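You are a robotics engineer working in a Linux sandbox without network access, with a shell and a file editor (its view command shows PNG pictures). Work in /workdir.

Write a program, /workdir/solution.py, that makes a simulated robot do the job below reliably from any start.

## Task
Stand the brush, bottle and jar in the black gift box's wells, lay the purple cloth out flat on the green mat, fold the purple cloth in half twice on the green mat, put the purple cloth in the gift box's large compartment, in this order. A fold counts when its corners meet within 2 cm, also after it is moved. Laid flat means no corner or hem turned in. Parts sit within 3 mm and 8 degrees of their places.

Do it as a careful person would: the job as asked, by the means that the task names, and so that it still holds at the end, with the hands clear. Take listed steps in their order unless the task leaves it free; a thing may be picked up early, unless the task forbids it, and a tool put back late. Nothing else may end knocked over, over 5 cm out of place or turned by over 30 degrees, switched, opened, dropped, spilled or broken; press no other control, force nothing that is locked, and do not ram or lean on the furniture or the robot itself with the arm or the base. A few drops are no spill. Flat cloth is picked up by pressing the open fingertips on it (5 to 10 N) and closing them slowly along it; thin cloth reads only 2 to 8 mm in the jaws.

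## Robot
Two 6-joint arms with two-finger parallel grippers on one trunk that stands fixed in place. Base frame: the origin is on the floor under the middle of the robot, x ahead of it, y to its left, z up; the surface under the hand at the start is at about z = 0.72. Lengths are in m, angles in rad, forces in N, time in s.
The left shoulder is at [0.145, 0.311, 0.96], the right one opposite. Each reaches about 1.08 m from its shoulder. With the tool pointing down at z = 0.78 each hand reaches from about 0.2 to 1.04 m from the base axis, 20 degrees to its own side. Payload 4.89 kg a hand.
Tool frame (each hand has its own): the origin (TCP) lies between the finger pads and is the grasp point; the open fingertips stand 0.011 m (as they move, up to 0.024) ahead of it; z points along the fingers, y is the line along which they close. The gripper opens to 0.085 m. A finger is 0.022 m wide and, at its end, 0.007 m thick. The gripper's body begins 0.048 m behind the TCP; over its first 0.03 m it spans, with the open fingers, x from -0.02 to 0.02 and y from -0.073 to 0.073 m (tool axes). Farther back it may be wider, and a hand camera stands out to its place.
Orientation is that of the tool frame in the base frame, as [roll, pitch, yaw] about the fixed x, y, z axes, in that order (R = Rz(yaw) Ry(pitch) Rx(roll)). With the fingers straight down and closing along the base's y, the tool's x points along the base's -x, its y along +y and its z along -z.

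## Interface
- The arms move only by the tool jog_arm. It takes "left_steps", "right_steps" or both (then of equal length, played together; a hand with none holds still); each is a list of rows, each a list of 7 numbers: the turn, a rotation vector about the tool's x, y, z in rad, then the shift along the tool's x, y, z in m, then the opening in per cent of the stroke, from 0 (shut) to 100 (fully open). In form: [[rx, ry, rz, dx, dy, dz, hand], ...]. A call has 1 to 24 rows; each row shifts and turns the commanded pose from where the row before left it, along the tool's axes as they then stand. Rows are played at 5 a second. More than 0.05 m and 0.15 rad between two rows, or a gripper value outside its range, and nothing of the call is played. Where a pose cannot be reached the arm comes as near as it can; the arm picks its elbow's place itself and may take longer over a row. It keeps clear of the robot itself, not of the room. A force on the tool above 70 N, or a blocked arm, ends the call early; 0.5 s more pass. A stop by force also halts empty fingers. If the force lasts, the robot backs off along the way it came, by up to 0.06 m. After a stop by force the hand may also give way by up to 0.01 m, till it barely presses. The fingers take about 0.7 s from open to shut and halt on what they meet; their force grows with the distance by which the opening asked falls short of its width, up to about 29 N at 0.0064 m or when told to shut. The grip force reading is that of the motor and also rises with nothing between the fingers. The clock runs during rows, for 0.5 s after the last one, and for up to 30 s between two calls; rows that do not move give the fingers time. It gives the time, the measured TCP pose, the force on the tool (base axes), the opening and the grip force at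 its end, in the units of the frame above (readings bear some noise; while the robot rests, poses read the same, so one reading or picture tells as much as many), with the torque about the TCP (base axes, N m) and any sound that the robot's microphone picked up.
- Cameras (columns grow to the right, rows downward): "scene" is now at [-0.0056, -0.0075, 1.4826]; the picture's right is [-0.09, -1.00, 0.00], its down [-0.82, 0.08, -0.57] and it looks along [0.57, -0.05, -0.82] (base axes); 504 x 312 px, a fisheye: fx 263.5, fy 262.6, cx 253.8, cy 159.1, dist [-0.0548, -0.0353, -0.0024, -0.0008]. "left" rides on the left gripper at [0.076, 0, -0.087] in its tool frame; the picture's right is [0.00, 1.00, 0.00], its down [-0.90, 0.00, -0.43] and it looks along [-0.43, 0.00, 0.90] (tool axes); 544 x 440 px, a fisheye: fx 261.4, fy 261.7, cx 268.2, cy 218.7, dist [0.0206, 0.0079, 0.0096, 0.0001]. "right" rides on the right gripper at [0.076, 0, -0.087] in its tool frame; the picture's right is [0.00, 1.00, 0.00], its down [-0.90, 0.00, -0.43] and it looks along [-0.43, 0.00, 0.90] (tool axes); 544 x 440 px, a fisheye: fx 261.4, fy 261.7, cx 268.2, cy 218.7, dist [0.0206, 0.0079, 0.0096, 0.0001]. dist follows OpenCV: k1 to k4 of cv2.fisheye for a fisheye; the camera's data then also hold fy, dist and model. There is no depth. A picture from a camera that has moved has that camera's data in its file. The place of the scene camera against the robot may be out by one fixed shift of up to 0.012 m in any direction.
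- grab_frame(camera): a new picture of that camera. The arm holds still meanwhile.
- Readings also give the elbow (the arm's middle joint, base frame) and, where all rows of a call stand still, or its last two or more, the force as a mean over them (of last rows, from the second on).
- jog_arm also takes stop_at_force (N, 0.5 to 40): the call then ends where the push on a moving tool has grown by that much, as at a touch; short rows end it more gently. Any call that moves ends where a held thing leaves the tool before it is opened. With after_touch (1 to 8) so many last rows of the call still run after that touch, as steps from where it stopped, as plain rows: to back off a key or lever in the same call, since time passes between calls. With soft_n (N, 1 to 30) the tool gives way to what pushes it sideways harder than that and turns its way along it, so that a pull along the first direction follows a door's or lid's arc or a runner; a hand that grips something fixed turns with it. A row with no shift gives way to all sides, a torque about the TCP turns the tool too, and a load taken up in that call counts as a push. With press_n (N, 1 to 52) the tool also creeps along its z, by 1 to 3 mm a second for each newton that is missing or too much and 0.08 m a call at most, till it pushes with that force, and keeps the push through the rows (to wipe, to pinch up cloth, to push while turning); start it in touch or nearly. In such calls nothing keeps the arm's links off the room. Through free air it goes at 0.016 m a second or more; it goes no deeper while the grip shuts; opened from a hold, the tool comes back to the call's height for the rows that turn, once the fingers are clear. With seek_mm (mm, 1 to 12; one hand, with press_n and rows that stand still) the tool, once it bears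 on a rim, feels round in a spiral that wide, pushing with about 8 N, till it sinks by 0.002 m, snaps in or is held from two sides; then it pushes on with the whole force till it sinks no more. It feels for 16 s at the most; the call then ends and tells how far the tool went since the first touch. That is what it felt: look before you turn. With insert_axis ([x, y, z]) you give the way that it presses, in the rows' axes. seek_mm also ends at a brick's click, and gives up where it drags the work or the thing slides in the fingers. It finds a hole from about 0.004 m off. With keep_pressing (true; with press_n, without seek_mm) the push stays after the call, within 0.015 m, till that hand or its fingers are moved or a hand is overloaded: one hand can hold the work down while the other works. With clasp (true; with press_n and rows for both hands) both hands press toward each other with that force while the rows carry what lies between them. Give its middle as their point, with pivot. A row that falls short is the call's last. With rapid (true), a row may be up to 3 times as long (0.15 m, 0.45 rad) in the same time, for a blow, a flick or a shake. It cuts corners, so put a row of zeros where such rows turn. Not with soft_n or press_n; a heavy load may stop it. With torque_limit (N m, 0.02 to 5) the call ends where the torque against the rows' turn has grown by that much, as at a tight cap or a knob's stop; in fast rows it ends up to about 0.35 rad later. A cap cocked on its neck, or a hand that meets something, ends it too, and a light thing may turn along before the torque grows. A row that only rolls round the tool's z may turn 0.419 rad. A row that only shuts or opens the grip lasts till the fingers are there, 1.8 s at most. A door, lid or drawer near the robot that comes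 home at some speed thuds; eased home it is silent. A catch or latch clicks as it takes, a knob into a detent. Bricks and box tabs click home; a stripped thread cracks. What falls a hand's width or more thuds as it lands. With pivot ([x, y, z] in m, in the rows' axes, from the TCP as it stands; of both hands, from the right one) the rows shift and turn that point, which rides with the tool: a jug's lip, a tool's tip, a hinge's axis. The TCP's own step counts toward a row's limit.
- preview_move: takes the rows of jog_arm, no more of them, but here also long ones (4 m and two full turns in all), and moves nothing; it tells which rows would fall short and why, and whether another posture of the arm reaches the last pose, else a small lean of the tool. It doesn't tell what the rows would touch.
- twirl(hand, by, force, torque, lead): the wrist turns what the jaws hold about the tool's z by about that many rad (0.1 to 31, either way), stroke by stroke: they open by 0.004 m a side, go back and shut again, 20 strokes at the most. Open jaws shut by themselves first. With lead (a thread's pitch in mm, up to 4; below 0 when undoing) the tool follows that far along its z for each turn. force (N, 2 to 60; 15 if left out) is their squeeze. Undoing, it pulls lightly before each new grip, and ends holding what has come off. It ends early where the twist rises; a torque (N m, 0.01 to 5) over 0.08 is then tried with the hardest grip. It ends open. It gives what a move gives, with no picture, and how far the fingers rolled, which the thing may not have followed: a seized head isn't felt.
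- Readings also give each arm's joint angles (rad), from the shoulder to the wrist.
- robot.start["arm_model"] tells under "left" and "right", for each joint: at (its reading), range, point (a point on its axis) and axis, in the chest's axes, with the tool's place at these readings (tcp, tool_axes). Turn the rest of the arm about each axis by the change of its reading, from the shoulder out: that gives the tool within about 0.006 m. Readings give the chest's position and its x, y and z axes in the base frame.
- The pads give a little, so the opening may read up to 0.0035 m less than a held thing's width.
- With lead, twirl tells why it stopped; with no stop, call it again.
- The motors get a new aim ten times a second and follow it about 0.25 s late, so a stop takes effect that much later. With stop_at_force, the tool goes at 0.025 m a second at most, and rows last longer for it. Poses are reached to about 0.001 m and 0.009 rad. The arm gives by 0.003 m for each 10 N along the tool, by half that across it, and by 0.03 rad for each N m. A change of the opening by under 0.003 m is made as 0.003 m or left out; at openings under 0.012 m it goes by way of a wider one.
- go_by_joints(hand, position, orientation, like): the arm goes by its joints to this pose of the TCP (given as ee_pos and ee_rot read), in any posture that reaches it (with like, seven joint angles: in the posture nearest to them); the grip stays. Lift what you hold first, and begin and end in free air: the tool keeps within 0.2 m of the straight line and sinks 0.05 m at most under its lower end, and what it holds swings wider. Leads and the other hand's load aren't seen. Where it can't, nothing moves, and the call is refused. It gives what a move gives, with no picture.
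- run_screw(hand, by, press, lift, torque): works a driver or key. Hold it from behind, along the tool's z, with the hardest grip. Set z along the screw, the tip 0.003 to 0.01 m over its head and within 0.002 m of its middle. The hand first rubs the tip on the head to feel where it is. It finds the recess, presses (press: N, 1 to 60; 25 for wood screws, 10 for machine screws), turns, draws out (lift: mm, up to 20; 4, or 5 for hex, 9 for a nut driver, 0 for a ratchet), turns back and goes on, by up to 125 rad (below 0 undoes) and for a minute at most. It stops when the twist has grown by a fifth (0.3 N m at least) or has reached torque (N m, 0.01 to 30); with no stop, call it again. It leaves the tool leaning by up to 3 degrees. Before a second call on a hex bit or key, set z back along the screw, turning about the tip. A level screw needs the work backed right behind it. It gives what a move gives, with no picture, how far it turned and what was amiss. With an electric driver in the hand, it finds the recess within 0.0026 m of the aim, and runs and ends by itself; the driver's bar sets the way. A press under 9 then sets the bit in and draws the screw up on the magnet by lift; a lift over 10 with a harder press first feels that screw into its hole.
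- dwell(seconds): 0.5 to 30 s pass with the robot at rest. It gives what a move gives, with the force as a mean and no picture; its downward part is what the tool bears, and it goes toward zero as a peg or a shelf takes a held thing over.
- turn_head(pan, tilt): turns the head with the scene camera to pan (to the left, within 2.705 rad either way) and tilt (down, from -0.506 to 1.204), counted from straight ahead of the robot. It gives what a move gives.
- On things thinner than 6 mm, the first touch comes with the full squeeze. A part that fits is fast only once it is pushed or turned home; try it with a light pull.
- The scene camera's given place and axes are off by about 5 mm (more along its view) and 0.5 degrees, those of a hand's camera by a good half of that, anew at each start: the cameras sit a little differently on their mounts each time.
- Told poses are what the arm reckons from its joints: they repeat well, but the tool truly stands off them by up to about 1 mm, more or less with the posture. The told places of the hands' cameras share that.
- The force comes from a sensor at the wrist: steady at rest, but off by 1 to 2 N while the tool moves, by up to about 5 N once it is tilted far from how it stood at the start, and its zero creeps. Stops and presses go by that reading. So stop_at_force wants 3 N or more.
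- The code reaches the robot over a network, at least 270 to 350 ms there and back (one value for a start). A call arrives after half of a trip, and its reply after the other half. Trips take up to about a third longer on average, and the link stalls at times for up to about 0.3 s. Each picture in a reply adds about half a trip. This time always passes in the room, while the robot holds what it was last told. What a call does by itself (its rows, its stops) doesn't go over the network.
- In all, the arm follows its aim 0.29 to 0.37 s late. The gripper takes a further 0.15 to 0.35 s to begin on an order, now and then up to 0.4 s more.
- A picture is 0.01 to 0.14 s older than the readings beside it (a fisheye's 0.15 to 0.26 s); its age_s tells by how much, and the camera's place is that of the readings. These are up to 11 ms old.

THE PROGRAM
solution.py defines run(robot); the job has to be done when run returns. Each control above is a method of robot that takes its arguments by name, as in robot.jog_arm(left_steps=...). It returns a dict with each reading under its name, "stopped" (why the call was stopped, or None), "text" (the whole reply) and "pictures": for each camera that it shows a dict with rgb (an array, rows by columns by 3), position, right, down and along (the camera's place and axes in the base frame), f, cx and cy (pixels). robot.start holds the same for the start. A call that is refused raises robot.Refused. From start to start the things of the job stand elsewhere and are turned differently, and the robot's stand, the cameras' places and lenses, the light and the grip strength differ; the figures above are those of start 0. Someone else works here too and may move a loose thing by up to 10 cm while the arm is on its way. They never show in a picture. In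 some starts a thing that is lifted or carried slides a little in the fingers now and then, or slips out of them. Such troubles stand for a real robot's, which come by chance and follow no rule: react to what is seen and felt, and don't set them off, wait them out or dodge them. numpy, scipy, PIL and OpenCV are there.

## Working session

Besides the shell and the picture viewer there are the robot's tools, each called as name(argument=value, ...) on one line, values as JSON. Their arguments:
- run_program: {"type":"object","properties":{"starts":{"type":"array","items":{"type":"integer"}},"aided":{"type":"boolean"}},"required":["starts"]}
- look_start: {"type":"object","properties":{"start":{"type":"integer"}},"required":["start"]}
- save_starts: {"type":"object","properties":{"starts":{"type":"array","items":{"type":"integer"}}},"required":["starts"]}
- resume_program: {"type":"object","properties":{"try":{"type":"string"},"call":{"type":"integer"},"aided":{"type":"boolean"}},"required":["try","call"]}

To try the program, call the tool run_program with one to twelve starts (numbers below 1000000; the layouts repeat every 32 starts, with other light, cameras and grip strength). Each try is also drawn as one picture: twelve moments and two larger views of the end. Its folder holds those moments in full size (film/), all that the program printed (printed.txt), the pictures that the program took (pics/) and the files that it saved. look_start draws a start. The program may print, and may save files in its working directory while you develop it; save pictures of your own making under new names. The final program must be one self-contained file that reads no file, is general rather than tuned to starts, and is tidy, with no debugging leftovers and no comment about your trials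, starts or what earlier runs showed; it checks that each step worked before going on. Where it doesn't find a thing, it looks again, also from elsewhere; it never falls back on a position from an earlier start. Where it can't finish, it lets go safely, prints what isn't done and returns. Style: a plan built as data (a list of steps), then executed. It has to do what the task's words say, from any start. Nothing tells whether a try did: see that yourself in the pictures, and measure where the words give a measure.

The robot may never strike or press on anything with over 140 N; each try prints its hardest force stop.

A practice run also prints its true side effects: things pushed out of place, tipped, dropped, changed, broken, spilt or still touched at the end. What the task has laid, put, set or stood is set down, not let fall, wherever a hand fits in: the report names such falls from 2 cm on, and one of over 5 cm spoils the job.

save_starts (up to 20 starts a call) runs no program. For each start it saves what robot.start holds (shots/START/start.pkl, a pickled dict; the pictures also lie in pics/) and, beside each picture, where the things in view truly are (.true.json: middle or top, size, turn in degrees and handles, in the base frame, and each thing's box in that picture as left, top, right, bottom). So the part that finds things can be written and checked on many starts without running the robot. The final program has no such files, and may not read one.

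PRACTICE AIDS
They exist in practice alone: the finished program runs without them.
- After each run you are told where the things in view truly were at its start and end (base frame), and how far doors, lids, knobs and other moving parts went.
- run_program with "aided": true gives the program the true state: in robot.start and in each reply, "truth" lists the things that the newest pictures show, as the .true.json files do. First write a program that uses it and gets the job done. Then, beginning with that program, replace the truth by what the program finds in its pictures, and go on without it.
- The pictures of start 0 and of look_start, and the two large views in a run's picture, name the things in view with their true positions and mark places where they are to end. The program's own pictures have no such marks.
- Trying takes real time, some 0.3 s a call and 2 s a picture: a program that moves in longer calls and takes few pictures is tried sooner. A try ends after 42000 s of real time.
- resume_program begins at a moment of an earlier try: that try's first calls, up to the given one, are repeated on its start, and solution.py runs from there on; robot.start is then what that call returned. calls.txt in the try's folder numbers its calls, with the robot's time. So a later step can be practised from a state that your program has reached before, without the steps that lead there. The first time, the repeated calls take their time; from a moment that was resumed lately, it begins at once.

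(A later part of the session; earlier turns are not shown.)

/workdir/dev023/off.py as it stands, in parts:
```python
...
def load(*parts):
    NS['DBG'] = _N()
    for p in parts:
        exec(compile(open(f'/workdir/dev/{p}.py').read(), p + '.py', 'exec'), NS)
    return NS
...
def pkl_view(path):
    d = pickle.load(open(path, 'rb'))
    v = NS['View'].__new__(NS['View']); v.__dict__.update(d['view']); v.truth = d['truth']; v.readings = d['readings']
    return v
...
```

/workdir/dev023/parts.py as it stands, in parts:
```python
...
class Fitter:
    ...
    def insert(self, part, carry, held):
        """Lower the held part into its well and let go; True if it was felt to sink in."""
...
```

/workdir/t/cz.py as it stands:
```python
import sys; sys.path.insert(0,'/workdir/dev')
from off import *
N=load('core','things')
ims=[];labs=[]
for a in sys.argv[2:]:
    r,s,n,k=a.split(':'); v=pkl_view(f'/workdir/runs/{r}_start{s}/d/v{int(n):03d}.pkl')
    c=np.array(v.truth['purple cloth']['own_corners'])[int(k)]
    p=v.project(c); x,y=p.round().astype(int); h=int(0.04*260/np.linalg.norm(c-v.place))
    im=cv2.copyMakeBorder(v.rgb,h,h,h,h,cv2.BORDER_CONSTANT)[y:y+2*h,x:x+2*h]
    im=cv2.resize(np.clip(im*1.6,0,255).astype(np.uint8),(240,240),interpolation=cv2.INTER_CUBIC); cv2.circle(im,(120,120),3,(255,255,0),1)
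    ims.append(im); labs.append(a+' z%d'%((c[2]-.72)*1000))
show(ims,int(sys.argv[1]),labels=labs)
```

View /workdir/v/a.png

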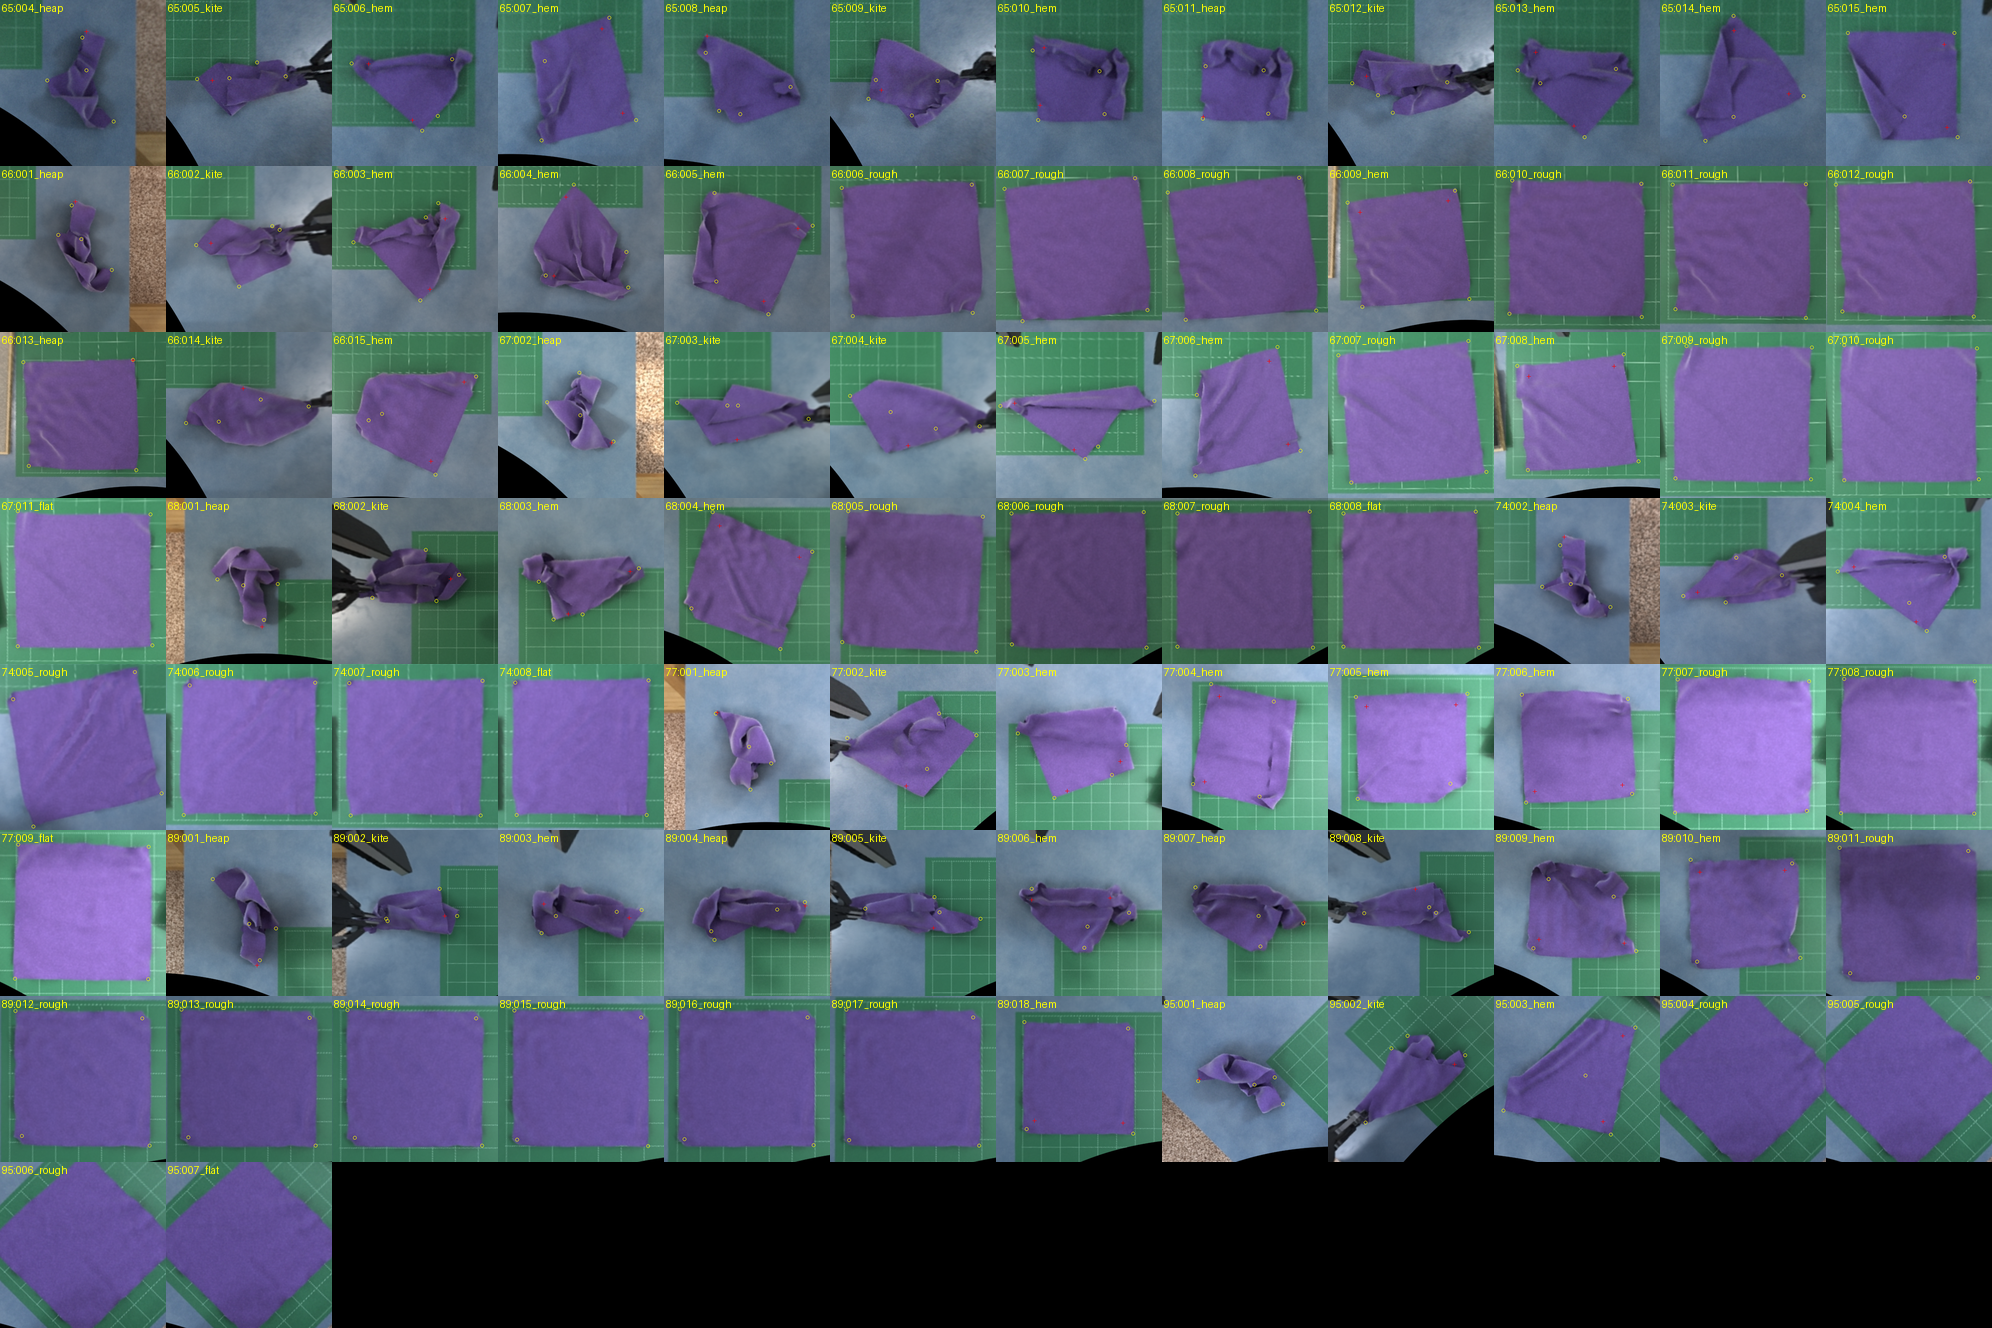

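```bash
cd /workdir; cat > t/hg.py <<'E'
import sys,re; sys.path.insert(0,'/workdir/dev')
from off import *
N=load('core','things'); globals().update(N)
for s in sys.argv[2:]:
    d=f'runs/{sys.argv[1]}_start{s}'; print('==',s)
    for f in sorted(glob.glob(d+'/d/v*.pkl'))[50:]:
        v=pkl_view(f); r=v.readings; t=v.truth.get('purple cloth')
        if not t: continue
        c=np.array(t['own_corners'])
        if r['left_opening']<0.012 and r['right_opening']<0.012 and r['left_ee_pos'][2]>1.0:
            m=(np.array(r['left_ee_pos'])+r['right_ee_pos'])/2-[0,0,0.024]
            print(v.id,v.cam,round(r['t']),((c-m)*1000).round().astype(int).tolist())
E
python t/hg.py 023 80 71 82 89 77; grep -h "heights" runs/023_start*/log.txt | cut -c1-150
```

```text
== 80
107 left 829 [[28, -135, -22], [-3, -46, -157], [-15, 159, -12], [6, 36, -60]]
109 left 899 [[56, -107, -243], [4, -110, -17], [-16, 72, -9], [-27, 81, -170]]
112 left 979 [[4, -136, -13], [-15, -111, -220], [-28, 177, -173], [27, 91, -33]]
114 left 1032 [[58, -152, -228], [-6, -119, -18], [-2, 104, -4], [-1, 120, -212]]
116 left 1086 [[15, -169, -221], [-6, -122, -18], [-3, 102, -16], [-6, 101, -220]]
118 left 1140 [[18, -178, -202], [-7, -110, -17], [1, 110, -16], [-4, 94, -206]]
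120 left 1194 [[24, -183, -198], [-6, -113, -16], [4, 101, -18], [-2, 92, -208]]
122 left 1250 [[18, -157, -217], [-5, -121, -18], [0, 115, -14], [-8, 113, -204]]
124 left 1304 [[20, -154, -225], [-4, -120, -17], [2, 109, -17], [0, 117, -208]]
== 71
56 left 381 [[-29, 126, -12], [-12, -3, -112], [8, -157, -22], [49, 34, -170]]
58 left 428 [[-33, 158, 6], [-12, -10, -87], [-8, -183, -38], [51, 39, -171]]
60 left 490 [[62, 122, -265], [-13, -130, -216], [-14, -85, -6], [-5, 46, -30]]
62 left 539 [[0, 128, -4], [18, -95, -21], [-50, -170, -203], [8, 86, -242]]
64 left 586 [[47, 151, -228], [-15, -103, -229], [-31, -116, -10], [-6, 108, -19]]
67 left 634 [[71, 152, -220], [-1, -103, -233], [-11, -119, -14], [-5, 113, -18]]
70 left 697 [[2, 121, -11], [37, 135, -190], [19, -128, -221], [-1, -114, -21]]
72 left 746 [[-16, 121, -18], [-25, 85, -239], [17, -171, -219], [-7, -117, -18]]
74 left 795 [[-10, 105, -7], [3, 132, -184], [24, -128, -226], [-5, -115, -18]]
76 left 843 [[-13, 116, -14], [4, 130, -207], [46, -134, -231], [-7, -113, -18]]
78 left 893 [[-16, 118, -13], [-10, 96, -235], [13, -166, -224], [-7, -118, -20]]
== 82
57 left 403 [[0, 134, -25], [5, 108, -153], [-24, -165, -75], [53, -13, -100]]
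59 left 456 [[62, 146, -222], [-8, 112, -17], [-18, -127, -14], [14, -93, -232]]
61 left 508 [[-2, 126, -13], [-6, -121, -19], [27, -153, -221], [40, 111, -207]]
63 left 572 [[-18, 107, -10], [-9, -114, -16], [35, -158, -226], [27, 108, -225]]
65 left 622 [[9, 169, -216], [-6, 120, -16], [-6, -140, -17], [39, -101, -221]]
67 left 683 [[5, 179, -217], [-5, 117, -17], [-9, -115, -10], [41, -88, -239]]
69 left 733 [[71, 153, -219], [-6, 114, -16], [-17, -121, -8], [21, -99, -234]]
71 left 784 [[5, 152, -217], [-8, 116, -18], [-8, -121, -8], [35, -119, -208]]
73 left 833 [[66, 140, -219], [-7, 112, -18], [-19, -116, -10], [22, -128, -208]]
75 left 885 [[29, 158, -208], [-10, 118, -14], [-6, -122, -12], [33, -115, -206]]
== 89
56 left 391 [[0, 74, -7], [-7, 93, -98], [-1, -103, -22], [43, -89, -38]]
58 left 441 [[-31, 98, -10], [10, 87, -107], [8, -130, -8], [40, -66, -33]]
61 left 531 [[30, -149, -109], [43, -48, -155], [18, 102, -7], [59, -53, -116]]
63 left 581 [[-17, -167, -52], [15, -58, -135], [30, 86, -4], [30, -68, -78]]
66 left 664 [[-18, 78, -16], [-34, 90, -234], [5, -142, -224], [-47, -93, -33]]
68 left 716 [[74, 104, -212], [-11, 102, -2], [0, -118, -7], [24, -115, -210]]
71 left 770 [[5, 117, -14], [-40, 113, -216], [-29, -145, -230], [1, -120, -18]]
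91 left 1031 [[39, 124, -229], [-8, 117, 3], [-4, -119, -9], [15, -146, -196]]
== 77
69 left 476 [[-2, -126, -177], [7, 25, -242], [17, 116, -11], [5, -116, -82]]
71 left 531 [[-7, -53, 20], [-5, 90, -30], [39, 106, -256], [75, -69, -220]]
73 left 588 [[53, -160, -228], [4, -118, -25], [-7, 124, -20], [14, 123, -255]]
76 left 649 [[1, -106, -1], [-15, -124, -217], [-71, 140, -222], [7, 112, -16]]
78 left 701 [[59, -145, -226], [-13, -117, -12], [-10, 101, -13], [16, 125, -240]]
 646.5      heights v 68 [ 5.  8. 10. -0.] true [ 6.  9. 13.  1.] gaps [7. 9. 4. 5.] true [ 4.  7.  5. -1.]
 683.7      heights v 71 [ 6. -0. 10. -2.] true [ 8.  1. 13.  1.] gaps [-2.  8.  6.  5.] true [-3.  3.  7. -1.]
 740.4      heights v 75 [2. 6. 0. 4.] true [5. 9. 1. 8.] gaps [6. 4. 6. 1.] true [ 2.  3. -0. -2.]
 778.6      heights v 78 [ 4.  0.  4. -0.] true [6. 1. 9. 1.] gaps [-1. 11.  6.  9.] true [-4.  5.  4.  1.]
 811.7      heights v 81 [ 2. -0.  6. -1.] true [ 6.  1. 10.  1.] gaps [-1.  9.  3.  3.] true [-5.  4.  2. -4.]
 770.4      heights v 85 [ 3. -4. -0.  3.] true [3. 1. 4. 1.] gaps [1. 5. 2. 3.] true [-1. -0. -5. -3.]
 824.5      heights v 89 [ 0. -0.  4.  4.] true [2. 3. 1. 3.] gaps [ 2.  3. 16.  4.] true [-3. -3. 10.  3.]
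 856.7      heights v 92 [ 4. -2. -0.  0.] true [4. 2. 3. 1.] gaps [3. 3. 4. 3.] true [ 1. -3. -3. -2.]
 866.9      heights v 95 [ 6. -1.  0.  2.] true [4. 2. 3. 1.] gaps [3. 2. 4. 3.] true [ 1. -3. -3. -2.]
 652.0      heights v 76 [3. 2. 1. 1.] true [1. 3. 5. 1.] gaps [8. 4. 1. 6.] true [ 3. -0. -2. -1.]
 691.4      heights v 79 [ 1.  1.  1. -2.] true [1. 3. 5. 1.] gaps [4. 3. 1. 6.] true [-0. -1. -1. -1.]
 707.6      heights v 82 [1. 0. 1. 1.] true [1. 3. 5. 1.] gaps [4. 3. 2. 6.] true [ 0. -1. -2. -1.]
 667.5      heights v 76 [ 0. 14.  7. -2.] true [ 2. 20. 13.  1.] gaps [ 3. -3.  8.  7.] true [-1.  2. 15.  1.]
 701.1      heights v 79 [ 0.  6.  9. -4.] true [ 2.  9. 14.  1.] gaps [3. 0. 2. 6.] true [-3.  0.  3.  0.]
 711.8      heights v 82 [ 0.  5. 10. -4.] true [ 2.  9. 14.  1.] gaps [2. 0. 3. 6.] true [-3.  0.  4.  1.]
 732.9      heights v 81 [6. 2. 2. 4.] true [11.  6.  3.  4.] gaps [10.  6.  7.  3.] true [9. 1. 3. 2.]
 768.6      heights v 84 [ 6. -0.  4.  2.] true [10.  6.  4.  5.] gaps [6. 6. 6. 4.] true [4. 1. 3. 1.]
 779.7      heights v 87 [6. 2. 4. 4.] true [10.  6.  4.  5.] gaps [6. 5. 6. 4.] true [4. 0. 4. 1.]
 585.0      heights v 68 [-2.  5. -2.  2.] true [1. 7. 2. 1.] gaps [ 1.  2. 17.  2.] true [-3. -1. 12. -3.]
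 616.5      heights v 71 [-1.  4.  5.  4.] true [1. 7. 9. 1.] gaps [2. 3. 5. 4.] true [-2. -0.  3. -3.]
 671.0      heights v 75 [ 0.  4. -0.  2.] true [1. 7. 3. 1.] gaps [10.  2. 10.  3.] true [16. -0.  5. -4.]
 707.3      heights v 78 [2. 2. 3. 4.] true [1. 4. 7. 1.] gaps [8. 2. 7. 0.] true [15. -2.  3. -5.]
 743.3      heights v 81 [2. 0. 4. 3.] true [1. 3. 8. 1.] gaps [10.  1.  6.  0.] true [16. -3.  3. -6.]
 829.4      heights v 77 [8. 2. 0. 4.] true [11.  4.  1.  6.] gaps [12.  2. 13.  5.] true [23. -1. 20. -1.]
 859.4      heights v 80 [ 1. -2.  4.  8.] true [ 4.  1.  6. 11.] gaps [ 1. 13.  1. 13.] true [-2. 19. -4. 23.]
 889.0      heights v 83 [ 2. -2.  4.  8.] true [ 4.  1.  6. 11.] gaps [ 0. 12.  2. 12.] true [-3. 18. -3. 23.]
 924.6      heights v 86 [-1.  0.  3. 13.] true [ 3.  1.  6. 17.] gaps [ 2. 11.  1. 10.] true [-2. 18. -2. 14.]
 963.6      heights v 89 [ 2.  1.  2. 12.] true [ 2.  1.  6. 17.] gaps [ 2. 11. -0. 11.] true [-1. 18. -5. 19.]
 488.8      heights v 61 [ 1.  1. -2.  0.] true [2. 2. 1. 1.] gaps [ 6. 16.  1.  6.] true [ 1. 12. -4.  1.]
 523.5      heights v 64 [-0.  5. -3. -0.] true [2. 6. 1. 1.] gaps [2. 9. 0. 6.] true [-3.  6. -5.  1.]
 555.5      heights v 67 [-0.  5. -1. -1.] true [2. 6. 1. 1.] gaps [1. 9. 1. 6.] true [-3.  6. -4.  1.]
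 567.8      heights v 70 [ 2.  5. -1. -0.] true [2. 6. 1. 1.] gaps [1. 8. 1. 6.] true [-4.  6. -4.  0.]
```

```bash
cd /workdir; for s in 67 68 74 77 95; do echo == $s; awk '/STEP fold/{f=1} f' runs/023_start$s/log.txt | grep "flat v\|take fold\|press\|shut\|nip \|pinched v\|hanging v\|carried v\|laying" | head -16 | sed 's/np.float64//g' | cut -c1-230; done
```

```text
== 67
 860.0 flat v 93 open 0.98 top 13 sides [284 288 293 292] dg [412 406] [[-166, -116, 2], [118, -112, 3], [125, 176, 1], [-168, 176, 4]]
 866.9      take fold 0.046 (7, 0.026, 0.0045) 0.42
 887.1      press (7, 0.026, 0.0045) [('left', [-0.8, 0.4, 6.8], [0.14, 0.06, -0.02], 0.0017, 0.0184), ('right', [0.8, -0.2, 6.7], [0.03, -0.09, 0.01], 0.002, 0.0184)]
 896.3      shut [('left', [0.0, -0.6, 0.0], 0.0019, 0.0024), ('right', [0.4, 0.2, -0.5], 0.0024, 0.0024)]
 897.8      nip [('left', [0.01, -0.0, -0.0], 0.0024, 37.5), ('right', [0.0, -0.0, -0.0], 0.0024, 37.7)]
 897.8      pinched v 100 [0.0024, 0.0024] [[-133, 143, -15], [-131, -147, -11], [127, -154, -16], [128, 141, -13]]
 897.8      laying 0.83 lead [-0.0107  0.9999] tip 0.68 at [ 0.724 -0.224]
 904.5      hanging v 101 [0.0024, 0.0024] [[4, 144, -127], [-3, -142, -135], [4, -151, -132], [12, 139, -131]]
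 909.2      carried v 102 [0.0024, 0.0024] [[-135, 144, -4], [-133, -145, 4], [-127, -155, -3], [-132, 142, -6]]
 932.1      take fold 0.045 (12, 0.026, 0.0084) 0.7
 949.9      press (12, 0.026, 0.0084) [('right', [-2.6, 0.8, 12.5], [-0.06, 0.27, 0.0], 0.0038, 0.0176), ('left', [-2.3, -1.5, 13.0], [0.12, 0.1, 0.01], 0.0029, 0.0172)]
 967.7      shut [('right', [0.4, 0.3, -0.6], 0.007, 0.002), ('left', [-0.2, -0.5, 1.9], 0.0045, 0.0027)]
 969.2      nip [('right', [1.59, -0.0, 0.15], 0.002, 38.4), ('left', [-1.55, -0.01, -0.15], 0.0027, 10.9)]
 969.2      pinched v 109 [0.0027, 0.002] [[129, 73, -16], [-131, 70, -11], [-149, 61, -16], [130, 70, -17]]
 969.2      laying 0.76 lead [-0.9996 -0.0275] tip 0.6 at [ 0.676 -0.196]
 978.5      hanging v 110 [0.0027, 0.002] [[13, 69, -130], [-13, 57, -135], [-20, -10, -162], [30, -15, -162]]
== 68
 697.8 flat v 80 open 1.0 top 10 sides [287 295 294 289] dg [414 410] [[180, -138, 1], [184, 149, 5], [-111, 156, 3], [-109, -138, 1]]
 707.6      take fold 0.046 (7, 0.026, 0.0045) 0.17
 726.0      press (7, 0.026, 0.0045) [('right', [-0.5, 0.8, 7.3], [0.0, 0.02, 0.0], 0.0021, 0.018), ('left', [-1.3, 1.1, 6.7], [-0.07, -0.01, -0.02], 0.002, 0.0184)]
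 744.0      shut [('right', [0.2, 0.2, -0.6], 0.0034, 0.0028), ('left', [0.0, 0.1, -0.8], 0.003, 0.002)]
 745.6      nip [('right', [0.02, 0.0, -0.0], 0.0028, 5.9), ('left', [0.02, -0.0, 0.0], 0.002, 39.7)]
 745.6      pinched v 87 [0.002, 0.0028] [[129, -149, -17], [-129, -147, -13], [-130, 148, -14], [130, 143, -17]]
 745.6      laying 0.71 lead [ 0.0172 -0.9999] tip 0.68 at [0.452 0.008]
 753.4      hanging v 88 [0.002, 0.0028] [[4, 148, -131], [6, 145, -133], [20, -146, -131], [12, -136, -132]]
 758.3      carried v 89 [0.002, 0.0028] [[-131, 150, -3], [-133, 146, -6], [-130, -150, -6], [-133, -142, -5]]
 779.2      take fold 0.045 (12, 0.021, 0.0084) 0.64
 797.6      press (12, 0.021, 0.0084) [('left', [-5.0, 4.5, 23.5], [0.14, 0.18, -0.03], 0.004, 0.0228), ('right', [2.2, -1.0, 11.2], [-0.07, -0.16, 0.02], 0.0034, 0.0228)]
 816.3      shut [('left', [0.2, 0.2, 1.1], 0.0075, 0.0048), ('right', [-0.2, 0.4, 0.1], 0.0067, 0.0032)]
 818.0      nip [('left', [-1.55, 0.0, -0.15], 0.004, 7.4), ('right', [1.59, -0.01, 0.14], 0.0032, 39.9)]
 818.0      pinched v 96 [0.004, 0.0032] [[129, 74, -18], [129, 76, -21], [-118, 86, -21], [-105, 88, -20]]
 818.0      laying 0.75 lead [-0.9998 -0.0198] tip 0.6 at [0.524 0.008]
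 827.8      hanging v 97 [0.004, 0.0032] [[-12, -71, -133], [-10, -72, -139], [-9, -73, -137], [-2, -80, -118]]
== 74
 704.6 flat v 80 open 0.99 top 14 sides [289 287 282 292] dg [409 405] [[111, -111, 9], [106, 178, 14], [-181, 175, 1], [-181, -107, 2]]
 711.8      take fold 0.046 (7, 0.026, 0.0045) 0.33
 729.9      press (7, 0.026, 0.0045) [('left', [0.5, 1.5, 7.3], [-0.03, 0.02, -0.05], 0.0015, 0.0185), ('right', [0.5, 0.3, 7.5], [-0.05, -0.04, 0.0], 0.002, 0.0185)]
 738.1      shut [('left', [-0.2, 0.1, -1.1], 0.0021, 0.0024), ('right', [0.6, -0.4, -0.2], 0.0028, 0.0024)]
 739.6      nip [('left', [-0.02, 0.0, -0.0], 0.0024, 19.0), ('right', [-0.02, 0.01, 0.0], 0.0024, 20.0)]
 739.6      pinched v 87 [0.0024, 0.0024] [[-129, -147, -5], [126, -137, -3], [124, 152, -16], [-132, 144, -14]]
 739.6      laying 0.76 lead [0.0148 0.9999] tip 0.68 at [ 0.724 -0.21 ]
 747.3      hanging v 88 [0.0024, 0.0024] [[-28, -139, -131], [9, -136, -133], [-9, 147, -127], [-12, 145, -128]]
 752.0      carried v 89 [0.0024, 0.0024] [[-130, -144, 13], [-133, -143, -5], [-128, 151, -3], [-133, 145, 5]]
 775.2      take fold 0.045 (12, 0.026, 0.0084) 0.69
 793.9      press (12, 0.026, 0.0084) [('right', [0.7, 0.5, 12.4], [-0.09, 0.14, 0.03], 0.0038, 0.0175), ('left', [-3.0, 0.8, 12.3], [0.11, -0.12, 0.04], 0.0035, 0.0175)]
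 802.2      shut [('right', [0.1, 0.3, 1.3], 0.0068, 0.0038), ('left', [-1.6, 0.0, -0.7], 0.005, 0.0049)]
 803.8      nip [('right', [1.57, 0.0, 0.15], 0.0038, 13.4), ('left', [-1.57, 0.0, -0.15], 0.0049, 13.0)]
 803.8      pinched v 96 [0.0049, 0.0038] [[-127, 74, -2], [-127, 76, -19], [131, 72, -17], [124, 77, -10]]
 803.8      laying 0.76 lead [-1.      0.0038] tip 0.6 at [ 0.652 -0.098]
 813.9      hanging v 97 [0.0049, 0.0038] [[-33, 70, -126], [-5, 68, -135], [-1, 69, -139], [6, 74, -131]]
== 77
 772.4 flat v 85 open 0.99 top 14 sides [287 289 291 283] dg [407 406] [[168, 136, 6], [-119, 135, 10], [-118, -154, 5], [173, -147, 4]]
 779.7      take fold 0.046 (7, 0.026, 0.0045) 0.18
 797.1      press (7, 0.026, 0.0045) [('left', [-1.2, 0.6, 9.1], [0.17, 0.02, -0.02], 0.0018, 0.0187), ('right', [0.1, -0.2, 7.0], [-0.11, -0.13, 0.0], 0.0015, 0.0187)]
 810.3      shut [('left', [-1.1, -0.5, -0.3], 0.0044, 0.0024), ('right', [-0.1, 0.3, -0.6], 0.002, 0.0024)]
 811.8      nip [('left', [-0.02, -0.0, 0.0], 0.0024, 29.0), ('right', [-0.03, 0.0, 0.0], 0.0024, 29.0)]
 811.8      pinched v 92 [0.0024, 0.0024] [[-123, -145, -12], [-125, 143, -7], [130, 148, -13], [131, -144, -14]]
 811.8      laying 0.64 lead [-0.0179 -0.9998] tip 0.68 at [0.452 0.122]
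 819.8      hanging v 93 [0.0024, 0.0024] [[4, 145, -127], [9, -142, -130], [-7, -145, -135], [-1, 140, -133]]
 824.6      carried v 94 [0.0024, 0.0024] [[-128, 146, -1], [-128, -147, -5], [-133, -145, 5], [-134, 144, 6]]
 841.2      take fold 0.045 (12, 0.021, 0.0084) 0.65
 859.7      press (12, 0.021, 0.0084) [('left', [0.2, -1.5, 5.2], [0.13, 0.07, 0.0], 0.0038, 0.0228), ('right', [-2.2, 0.1, 16.0], [-0.18, -0.01, -0.03], 0.0031, 0.0228)]
 868.9      shut [('left', [-0.7, -1.3, 0.4], 0.0077, 0.0041), ('right', [-0.7, 0.7, -1.1], 0.0061, 0.0041)]
 870.5      nip [('left', [-1.58, -0.0, -0.15], 0.0041, 28.3), ('right', [1.56, 0.0, 0.15], 0.0041, 28.9)]
 870.5      pinched v 101 [0.0041, 0.0041] [[128, 69, -21], [-131, 68, -21], [-128, 74, -11], [125, 75, -12]]
 870.5      laying 0.67 lead [-1.      0.0085] tip 0.6 at [0.524 0.01 ]
 879.8      hanging v 102 [0.0041, 0.0041] [[-5, -64, -137], [11, -66, -136], [22, -72, -130], [-9, -73, -127]]
== 95
 559.9 flat v 68 open 0.97 top 11 sides [286 292 293 281] dg [412 402] [[-124, 103, 6], [-121, -183, 2], [171, -185, 1], [157, 107, 1]]
 567.8      take fold 0.046 (7, 0.026, 0.0045) 0.19
 584.9      press (7, 0.026, 0.0045) [('right', [1.7, -0.1, 7.4], [-0.05, 0.14, -0.02], 0.0011, 0.018), ('left', [0.1, 0.4, 6.6], [0.04, -0.12, 0.0], 0.0019, 0.0184)]
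 598.2      shut [('right', [0.5, 0.6, 0.9], 0.0036, 0.0023), ('left', [-0.2, 0.4, 0.9], 0.0037, 0.0023)]
 599.8      nip [('right', [0.8, 0.0, -0.0], 0.0023, 21.5), ('left', [0.81, -0.01, 0.0], 0.0023, 22.0)]
 599.8      pinched v 75 [0.0023, 0.0023] [[-109, 157, -13], [140, 141, -16], [129, -153, -17], [-132, -131, -17]]
 599.8      laying 0.62 lead [ 0.7187 -0.6953] tip 0.68 at [0.5173 0.1217]
 608.0      hanging v 76 [0.0023, 0.0023] [[12, -155, -113], [8, -136, -150], [-15, 156, -132], [-6, 132, -135]]
 612.9      carried v 77 [0.0023, 0.0023] [[-112, -155, -6], [-150, -137, -5], [-131, 158, -6], [-133, 134, -6]]
 629.1      take fold 0.045 (12, 0.026, 0.0084) 0.65
 651.0      press (12, 0.026, 0.0084) [('left', [1.8, 0.1, 3.5], [-0.03, 0.04, 0.0], 0.0038, 0.0167), ('right', [-0.6, -2.0, 11.3], [-0.03, 0.09, -0.03], 0.0029, 0.018)]
 659.7      shut [('left', [-0.3, -0.1, 0.7], 0.0081, 0.0108), ('right', [0.2, -1.4, 3.9], 0.0077, 0.0029)]
 661.3      nip [('left', [-0.79, 0.1, -0.1], 0.0108, 21.5), ('right', [2.35, -0.1, 0.1], 0.0023, 21.7)]
 661.3      pinched v 84 [0.0108, 0.0023] [[-139, 35, -21], [-116, 77, -20], [134, 72, -21], [117, 72, -21]]
 661.3      laying 0.78 lead [-0.7087 -0.7055] tip 0.6 at [0.5852 0.1896]
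 670.9      hanging v 85 [0.0108, 0.0023] [[12, 64, -161], [2, -78, -118], [-13, -59, -138], [9, 24, -161]]
```

```bash
cd /workdir; cat t/nips.py | head -40; python t/nips.py 020 021 022 023 | cut -c1-200
```

```text
import sys,re,glob,ast
import numpy as np
for run in sys.argv[1:]:
  for d in sorted(glob.glob(f'/workdir/runs/{run}_start*'),key=lambda r:int(r.split('start')[1])):
    L=open(d+'/log.txt').read().splitlines(); step=''; how=''; op=''
    for l in L:
        r=l[7:].strip() if len(l)>7 else ''
        if r.startswith('STEP'): step='F2' if 'again' in r else 'F1' if 'in half' in r else ''
        if r.startswith('take fold'): how=r[10:]
        if r.startswith('press'):
            m=re.findall(r"\('(\w+)', \[([^\]]*)\]",r); op=r[6:r.index(')')+1]+' Fz '+' '.join(x[1].split(',')[2].strip() for x in m)
        if r.startswith('pinched') and not r.startswith('pinched3') and step:
            m=re.search(r'(\[[\d., ]*\]) (\[\[.*\]\])',r)
            if m:
                c=np.array(ast.literal_eval(m[2]))
                print(run,d.split('start')[1].rjust(2),step,how or op,m[1],sorted(c[:,0].tolist()))
        if r.startswith('TROUBLE') and step and 'missed' in r: print(run,d.split('start')[1].rjust(2),step,how or op,'MISSED')
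020 33 F1 0.048 7 0.031 0.34 [0.0024, 0.0024] [-127, -124, 128, 131]
020 33 F2 0.048 10 0.029 0.7 [0.0043, 0.0043] [-133, -131, 111, 115]
020 35 F1 0.048 7 0.031 0.39 [0.0023, 0.0023] [-131, -118, 126, 129]
020 35 F2 0.043 10 0.029 0.74 [0.0044, 0.006] [-133, -130, 114, 131]
020 36 F1 0.04 7 0.085 0.17 [0.0023, 0.002] [-130, -130, 127, 129]
020 36 F2 0.048 10 0.029 0.64 [0.0052, 0.0035] [-124, -109, 127, 130]
020 39 F1 0.04 7 0.085 0.18 [0.0024, 0.0024] [-130, -130, 129, 131]
020 39 F2 0.04 10 0.085 0.64 [0.0024, 0.0044] [-131, -128, 124, 133]
020 42 F1 0.04 7 0.085 0.31 [0.0024, 0.0028] [-133, -131, 126, 130]
020 42 F2 0.043 10 0.029 0.78 [0.0048, 0.0028] [-134, -129, 126, 129]
020 45 F1 0.048 7 0.031 0.18 [0.0023, 0.0023] [-129, -128, 130, 131]
020 45 F2 0.048 10 0.029 0.63 [0.0043, 0.004] [-127, -114, 128, 131]
020 50 F1 0.048 7 0.031 0.18 [0.0024, 0.0024] [-131, -128, 126, 130]
020 50 F2 0.043 10 0.029 0.64 [0.0032, 0.0044] [-129, -123, 129, 130]
020 57 F1 0.04 7 0.085 0.16 [0.0023, 0.0023] [-131, -130, 128, 130]
020 57 F2 0.04 10 0.085 0.65 [0.0032, 0.0021] [-143, -130, 132, 137]
020 63 F1 0.04 7 0.085 0.19 [0.0024, 0.0024] [-133, -131, 130, 130]
020 63 F2 0.043 10 0.029 0.65 [0.0024, 0.0028] [-133, -119, 129, 130]
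021 34 F1 0.052 (7, 0.026, 0.0045) 0.56 [0.0023, 0.0023] [-129, -129, 127, 129]
021 34 F2 0.052 (10, 0.026, 0.0058) 0.7 [0.0031, 0.0035] [-128, -118, 111, 125]
021 69 F1 0.046 (7, 0.026, 0.0045) 0.51 [0.0021, 0.0023] [-130, -125, 129, 131]
021 69 F2 0.06 (10, 0.024, 0.0058) 0.7 [0.0039, 0.0057] [-113, -112, 114, 117]
021 69 F2 0.06 (10, 0.024, 0.0029) 0.7 [0.0039, 0.0065] [-115, -114, 112, 115]
021 70 F1 0.046 (7, 0.026, 0.0045) 0.18 [0.0024, 0.0024] [-132, -131, 131, 132]
021 70 F2 0.052 (10, 0.026, 0.0075) 0.65 [0.0032, 0.0041] [-132, -125, 129, 131]
021 72 F1 0.052 (7, 0.026, 0.0045) 0.29 [0.0025, 0.0025] [-132, -128, 128, 130]
021 72 F2 0.052 (10, 0.026, 0.0058) 0.69 [0.0047, 0.0043] [-143, -129, 115, 116]
021 72 F2 0.052 (10, 0.026, 0.0029) 0.69 [0.0097, 0.0043] [-129, -112, 113, 117]
021 75 F1 0.046 (7, 0.026, 0.0045) 0.39 [0.0024, 0.0019] [-133, -131, 130, 131]
021 75 F2 0.06 (10, 0.024, 0.0058) 0.74 [0.0049, 0.0051] [-127, -113, 114, 116]
021 76 F1 0.046 (7, 0.026, 0.0045) 0.18 [0.002, 0.002] [-130, -129, 130, 132]
021 76 F2 0.052 (10, 0.026, 0.0075) 0.64 [0.004, 0.0036] [-130, -111, 127, 128]
021 78 F1 0.052 (7, 0.026, 0.0045) 0.17 [0.0024, 0.0024] [-132, -125, 131, 131]
021 78 F2 0.052 (10, 0.026, 0.0058) 0.64 [0.0044, 0.0048] [-129, -114, 114, 128]
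021 79 F1 0.052 (7, 0.026, 0.0045) 0.86 [0.0024, 0.0024] [-138, -129, 111, 126]
021 79 F1 0.052 (7, 0.026, 0.00225) 0.97 [0.0027, 0.0024] [-117, -116, 115, 118]
021 79 F2 0.046 (10, 0.026, 0.0058) 0.74 [0.0048, 0.0036] [-130, -114, 130, 131]
021 81 F1 0.046 (7, 0.026, 0.0045) 0.38 [0.0023, 0.0023] [-130, -128, 127, 130]
021 81 F2 0.06 (10, 0.024, 0.0058) 0.7 [0.0052, 0.004] [-116, -113, 117, 127]
021 84 F1 0.046 (7, 0.026, 0.0045) 0.3 [0.0025, 0.0025] [-132, -129, 130, 131]
021 84 F2 0.052 (10, 0.026, 0.0075) 0.7 [0.0055, 0.0053] [-133, -130, 126, 131]
022 37 F1 0.046 (7, 0.026, 0.0045) 0.36 [0.002, 0.002] [-130, -124, 130, 132]
022 37 F2 0.05 (10, 0.026, 0.0078) 0.7 [0.0032, 0.0052] [-131, -129, 117, 125]
022 38 F1 0.046 (7, 0.026, 0.0045) 0.18 [0.0024, 0.0024] [-128, -125, 127, 131]
022 38 F2 0.05 (10, 0.026, 0.0078) 0.65 [0.002, 0.0032] [-119, -115, 130, 138]
022 40 F1 0.046 (7, 0.026, 0.0045) 0.34 [0.0029, 0.0025] [-130, -126, 125, 128]
022 40 F2 0.05 (10, 0.026, 0.0078) 0.7 [0.0021, 0.0051] [-131, -130, 124, 132]
022 41 F1 0.046 (7, 0.026, 0.0045) 0.17 [0.0024, 0.0024] [-131, -130, 128, 129]
022 41 F2 0.05 (10, 0.026, 0.0078) 0.65 [0.0096, 0.0035] [-133, -128, 104, 131]
022 43 F1 0.046 (7, 0.026, 0.0045) 0.36 [0.0023, 0.0023] [-129, -127, 126, 129]
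022 43 F2 0.05 (10, 0.026, 0.0078) 0.64 [0.0043, 0.0047] [-133, -130, 102, 114]
022 44 F1 0.046 (7, 0.026, 0.0045) 0.17 [0.0024, 0.0024] [-131, -128, 129, 133]
022 44 F2 0.05 (10, 0.026, 0.0078) 0.65 [0.0036, 0.0036] [-123, -98, 129, 131]
022 47 F1 0.046 (7, 0.026, 0.0045) 0.61 [0.002, 0.0023] [-129, -129, 129, 130]
022 47 F2 0.05 (10, 0.026, 0.0078) 0.68 [0.0033, 0.004] [-118, -115, 124, 128]
022 47 F2 0.05 (10, 0.026, 0.0078) 0.68 [0.0033, 0.005] [-113, -112, 109, 114]
022 47 F2 0.05 (10, 0.026, 0.0078) 0.76 [0.0036, 0.0043] [-113, -112, 109, 114]
022 47 F2 0.05 (10, 0.026, 0.0078) 1.29 [0.0033, 0.005] [-112, -111, 107, 115]
022 53 F1 0.046 (7, 0.026, 0.0045) 0.18 [0.002, 0.002] [-128, -122, 130, 130]
022 53 F2 0.05 (10, 0.026, 0.0078) 0.64 [0.0036, 0.0036] [-124, -111, 125, 126]
022 83 F1 0.046 (7, 0.026, 0.00225) 0.9 [0.0024, 0.0024] [-129, -127, 114, 131]
022 83 F2 0.05 (10, 0.026, 0.0078) 0.89 [0.0043, 0.0105] [-134, -128, 116, 135]
022 83 F2 0.05 (10, 0.026, 0.0078) 0.85 [0.0041, 0.0105] [-130, -126, 115, 133]
023 67 F1 0.046 (7, 0.026, 0.0045) 0.42 [0.0024, 0.0024] [-133, -131, 127, 128]
023 67 F2 0.045 (12, 0.026, 0.0084) 0.7 [0.0027, 0.002] [-149, -131, 129, 130]
023 68 F1 0.046 (7, 0.026, 0.0045) 0.17 [0.002, 0.0028] [-130, -129, 129, 130]
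023 68 F2 0.045 (12, 0.021, 0.0084) 0.64 [0.004, 0.0032] [-118, -105, 129, 129]
023 74 F1 0.046 (7, 0.026, 0.0045) 0.33 [0.0024, 0.0024] [-132, -129, 124, 126]
023 74 F2 0.045 (12, 0.026, 0.0084) 0.69 [0.0049, 0.0038] [-127, -127, 124, 131]
023 77 F1 0.046 (7, 0.026, 0.0045) 0.18 [0.0024, 0.0024] [-125, -123, 130, 131]
023 77 F2 0.045 (12, 0.021, 0.0084) 0.65 [0.0041, 0.0041] [-131, -128, 125, 128]
023 95 F1 0.046 (7, 0.026, 0.0045) 0.19 [0.0023, 0.0023] [-132, -109, 129, 140]
023 95 F2 0.045 (12, 0.026, 0.0084) 0.65 [0.0108, 0.0023] [-139, -116, 117, 134]
```

```bash
cd /workdir; awk '/STEP lay/{f=1} f' runs/023_start89/log.txt | awk '$1>740' | grep -v "seen\|press\|best hem" | sed 's/np.float64//g; s/array//g' | cut -c1-210; python t/cz.py 8 023:89:75:0 023:89:75:2 023:89:78:0 023:89:78:2 023:89:81:0 023:89:81:2 023:89:84:0 023:89:84:2 023:89:76:0 023:89:76:2 023:89:77:0 023:89:77:2 023:89:85:0 023:89:85:2 023:89:86:0 023:89:86:2
```

```text
left_ee_pos: [0.6441, 0.0926, 0.7554]
left_ee_rot: [3.133, 0.0, 1.693]
left_force: [2.3, 0.2, 15.4]
left_moment: [-0.04, 0.05, 0.03]
left_opening: 0.0061
left_grasp_force: 23.6
left_joint ang
left_ee_pos: [0.6437, 0.0807, 0.7543]
left_ee_rot: [3.137, 0.005, 2.328]
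left_force: [0.9, 2.3, 11.6]
left_moment: [-0.07, -0.06, 0.05]
left_opening: 0.0023
left_grasp_force: 30.7
left_joint 
 746.9 hem v 70 open 0.91 top 27 sides [271 274 251 269] dg [390 362] [[147, -349, 10], [-123, -332, 11], [-113, -58, 1], [137, -80, 1]]
 764.9      nip [('left', [-0.77, 0.0, 0.0], 0.0019, 31.4), ('right', [0.97, -0.0, 0.0], 0.0019, 30.9)]
 770.4      span 0.192 0.217
 770.4      taut left opening 0.0019 [[6, 8, -13], [-39, 4, -215]]
 770.4      taut right opening 0.0019 [[0, -12, -18], [4, 225, -14]]
 787.6      unpinch [('left', ([-1.2, -1.2,  4.4]), (0.0022)), ('right', ([-1.7, -0.1,  4. ]), (0.0028))]
 797.0 rough v 72 open 0.99 top 11 sides [273 277 276 279] dg [412 369] [[257, -343, 6], [-15, -320, 11], [-25, -43, 4], [250, -64, 1]]
 797.0      slide [-0.0775 -0.1527] -0.04 0.0 0.0
 822.6 rough v 75 open 0.97 top 11 sides [271 278 276 276] dg [412 365] [[184, -186, 6], [-87, -172, 11], [-108, 105, 4], [168, 89, 1]]
 829.4      heights v 77 [8. 2. 0. 4.] true [11.  4.  1.  6.] gaps [12.  2. 13.  5.] true [23. -1. 20. -1.]
 829.4      iron 2 2 0.15
 844.7      unpinch [('right', ([-1.4, -1. ,  3.1]), (0.0031)), ('left', ([-1.2, -0.1,  6.2]), (0.0029))]
 852.6 rough v 78 open 0.98 top 11 sides [277 277 277 279] dg [414 369] [[192, -187, 6], [-85, -172, 11], [-103, 104, 4], [174, 91, 1]]
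 859.4      heights v 80 [ 1. -2.  4.  8.] true [ 4.  1.  6. 11.] gaps [ 1. 13.  1. 13.] true [-2. 19. -4. 23.]
 859.4      iron 2 1 0.15
 874.2      unpinch [('right', ([-1.6, -1.5,  3.3]), (0.0029)), ('left', ([-1.9, -0.9,  6.4]), (0.0024))]
 875.5 stopped stopped in row 1 (left hand): the held thing left the tool; the commanded pose is now the measured one
 882.2 rough v 81 open 0.99 top 11 sides [278 277 276 280] dg [414 369] [[199, -184, 6], [-78, -168, 11], [-95, 108, 4], [181, 95, 1]]
 889.0      heights v 83 [ 2. -2.  4.  8.] true [ 4.  1.  6. 11.] gaps [ 0. 12.  2. 12.] true [-3. 18. -3. 23.]
 889.0      iron 2 3 0.37
 907.3      unpinch [('left', ([ 1. , -0.7,  7.6]), (0.0023)), ('right', ([-1.1,  1.3,  7.3]), (0.0029))]
 908.4 stopped stopped in row 1 (right hand): the held thing left the tool; the commanded pose is now the measured one
 917.8 rough v 84 open 0.98 top 17 sides [280 285 279 275] dg [413 378] [[194, -182, 6], [-86, -176, 17], [-100, 108, 3], [179, 93, 1]]
 924.6      heights v 86 [-1.  0.  3. 13.] true [ 3.  1.  6. 17.] gaps [ 2. 11.  1. 10.] true [-2. 18. -2. 14.]
 924.6      crimp 3
 942.6      nip [('left', [0.79, -0.0, 0.0], 0.0019, 30.4)]
 947.3      unpinch [('left', ([ 0.6, -0.4,  3.3]), (0.0024))]
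 956.7 rough v 87 open 0.99 top 17 sides [282 281 277 278] dg [414 376] [[186, -193, 6], [-96, -183, 17], [-109, 97, 2], [168, 84, 1]]
 963.6      heights v 89 [ 2.  1.  2. 12.] true [ 2.  1.  6. 17.] gaps [ 2. 11. -0. 11.] true [-1. 18. -5. 19.]
 963.6      iron 2 3 0.38
 981.2      unpinch [('left', ([ 1.9, -0.7,  8.4]), (0.0022)), ('right', ([-0.1,  0.5,  5.9]), (0.0026))]
 993.4 rough v 90 open 0.98 top 17 sides [283 283 278 276] dg [412 379] [[181, -194, 6], [-102, -188, 17], [-114, 94, 3], [164, 81, 1]]
 993.4 hem v 90 open 0.98 top 17 sides [283 283 278 276] dg [412 379] [[181, -194, 6], [-102, -188, 17], [-114, 94, 3], [164, 81, 1]]
1013.8      nip [('left', [-2.44, 0.0, 0.01], 0.0023, 31.2), ('right', [-0.83, 0.0, -0.01], 0.0011, 1.7)]
1025.8      nip [('right', [-0.81, -0.0, -0.0], 0.0027, 30.8)]
1031.4      span 0.19 0.208
1031.4      taut left opening 0.0023 [[-9, 13, 3], [-5, -223, -9]]
1031.4      taut right opening 0.0027 [[-3, -15, -9], [16, -42, -196]]
1043.8      unpinch [('left', ([ 0.7, -0.4,  0.6]), (0.0027)), ('right', ([-1. , -1.2,  0.6]), (0.003))]
1047.0 END 
1047.0 real 6869.126471281052
(480, 1920, 3)
```

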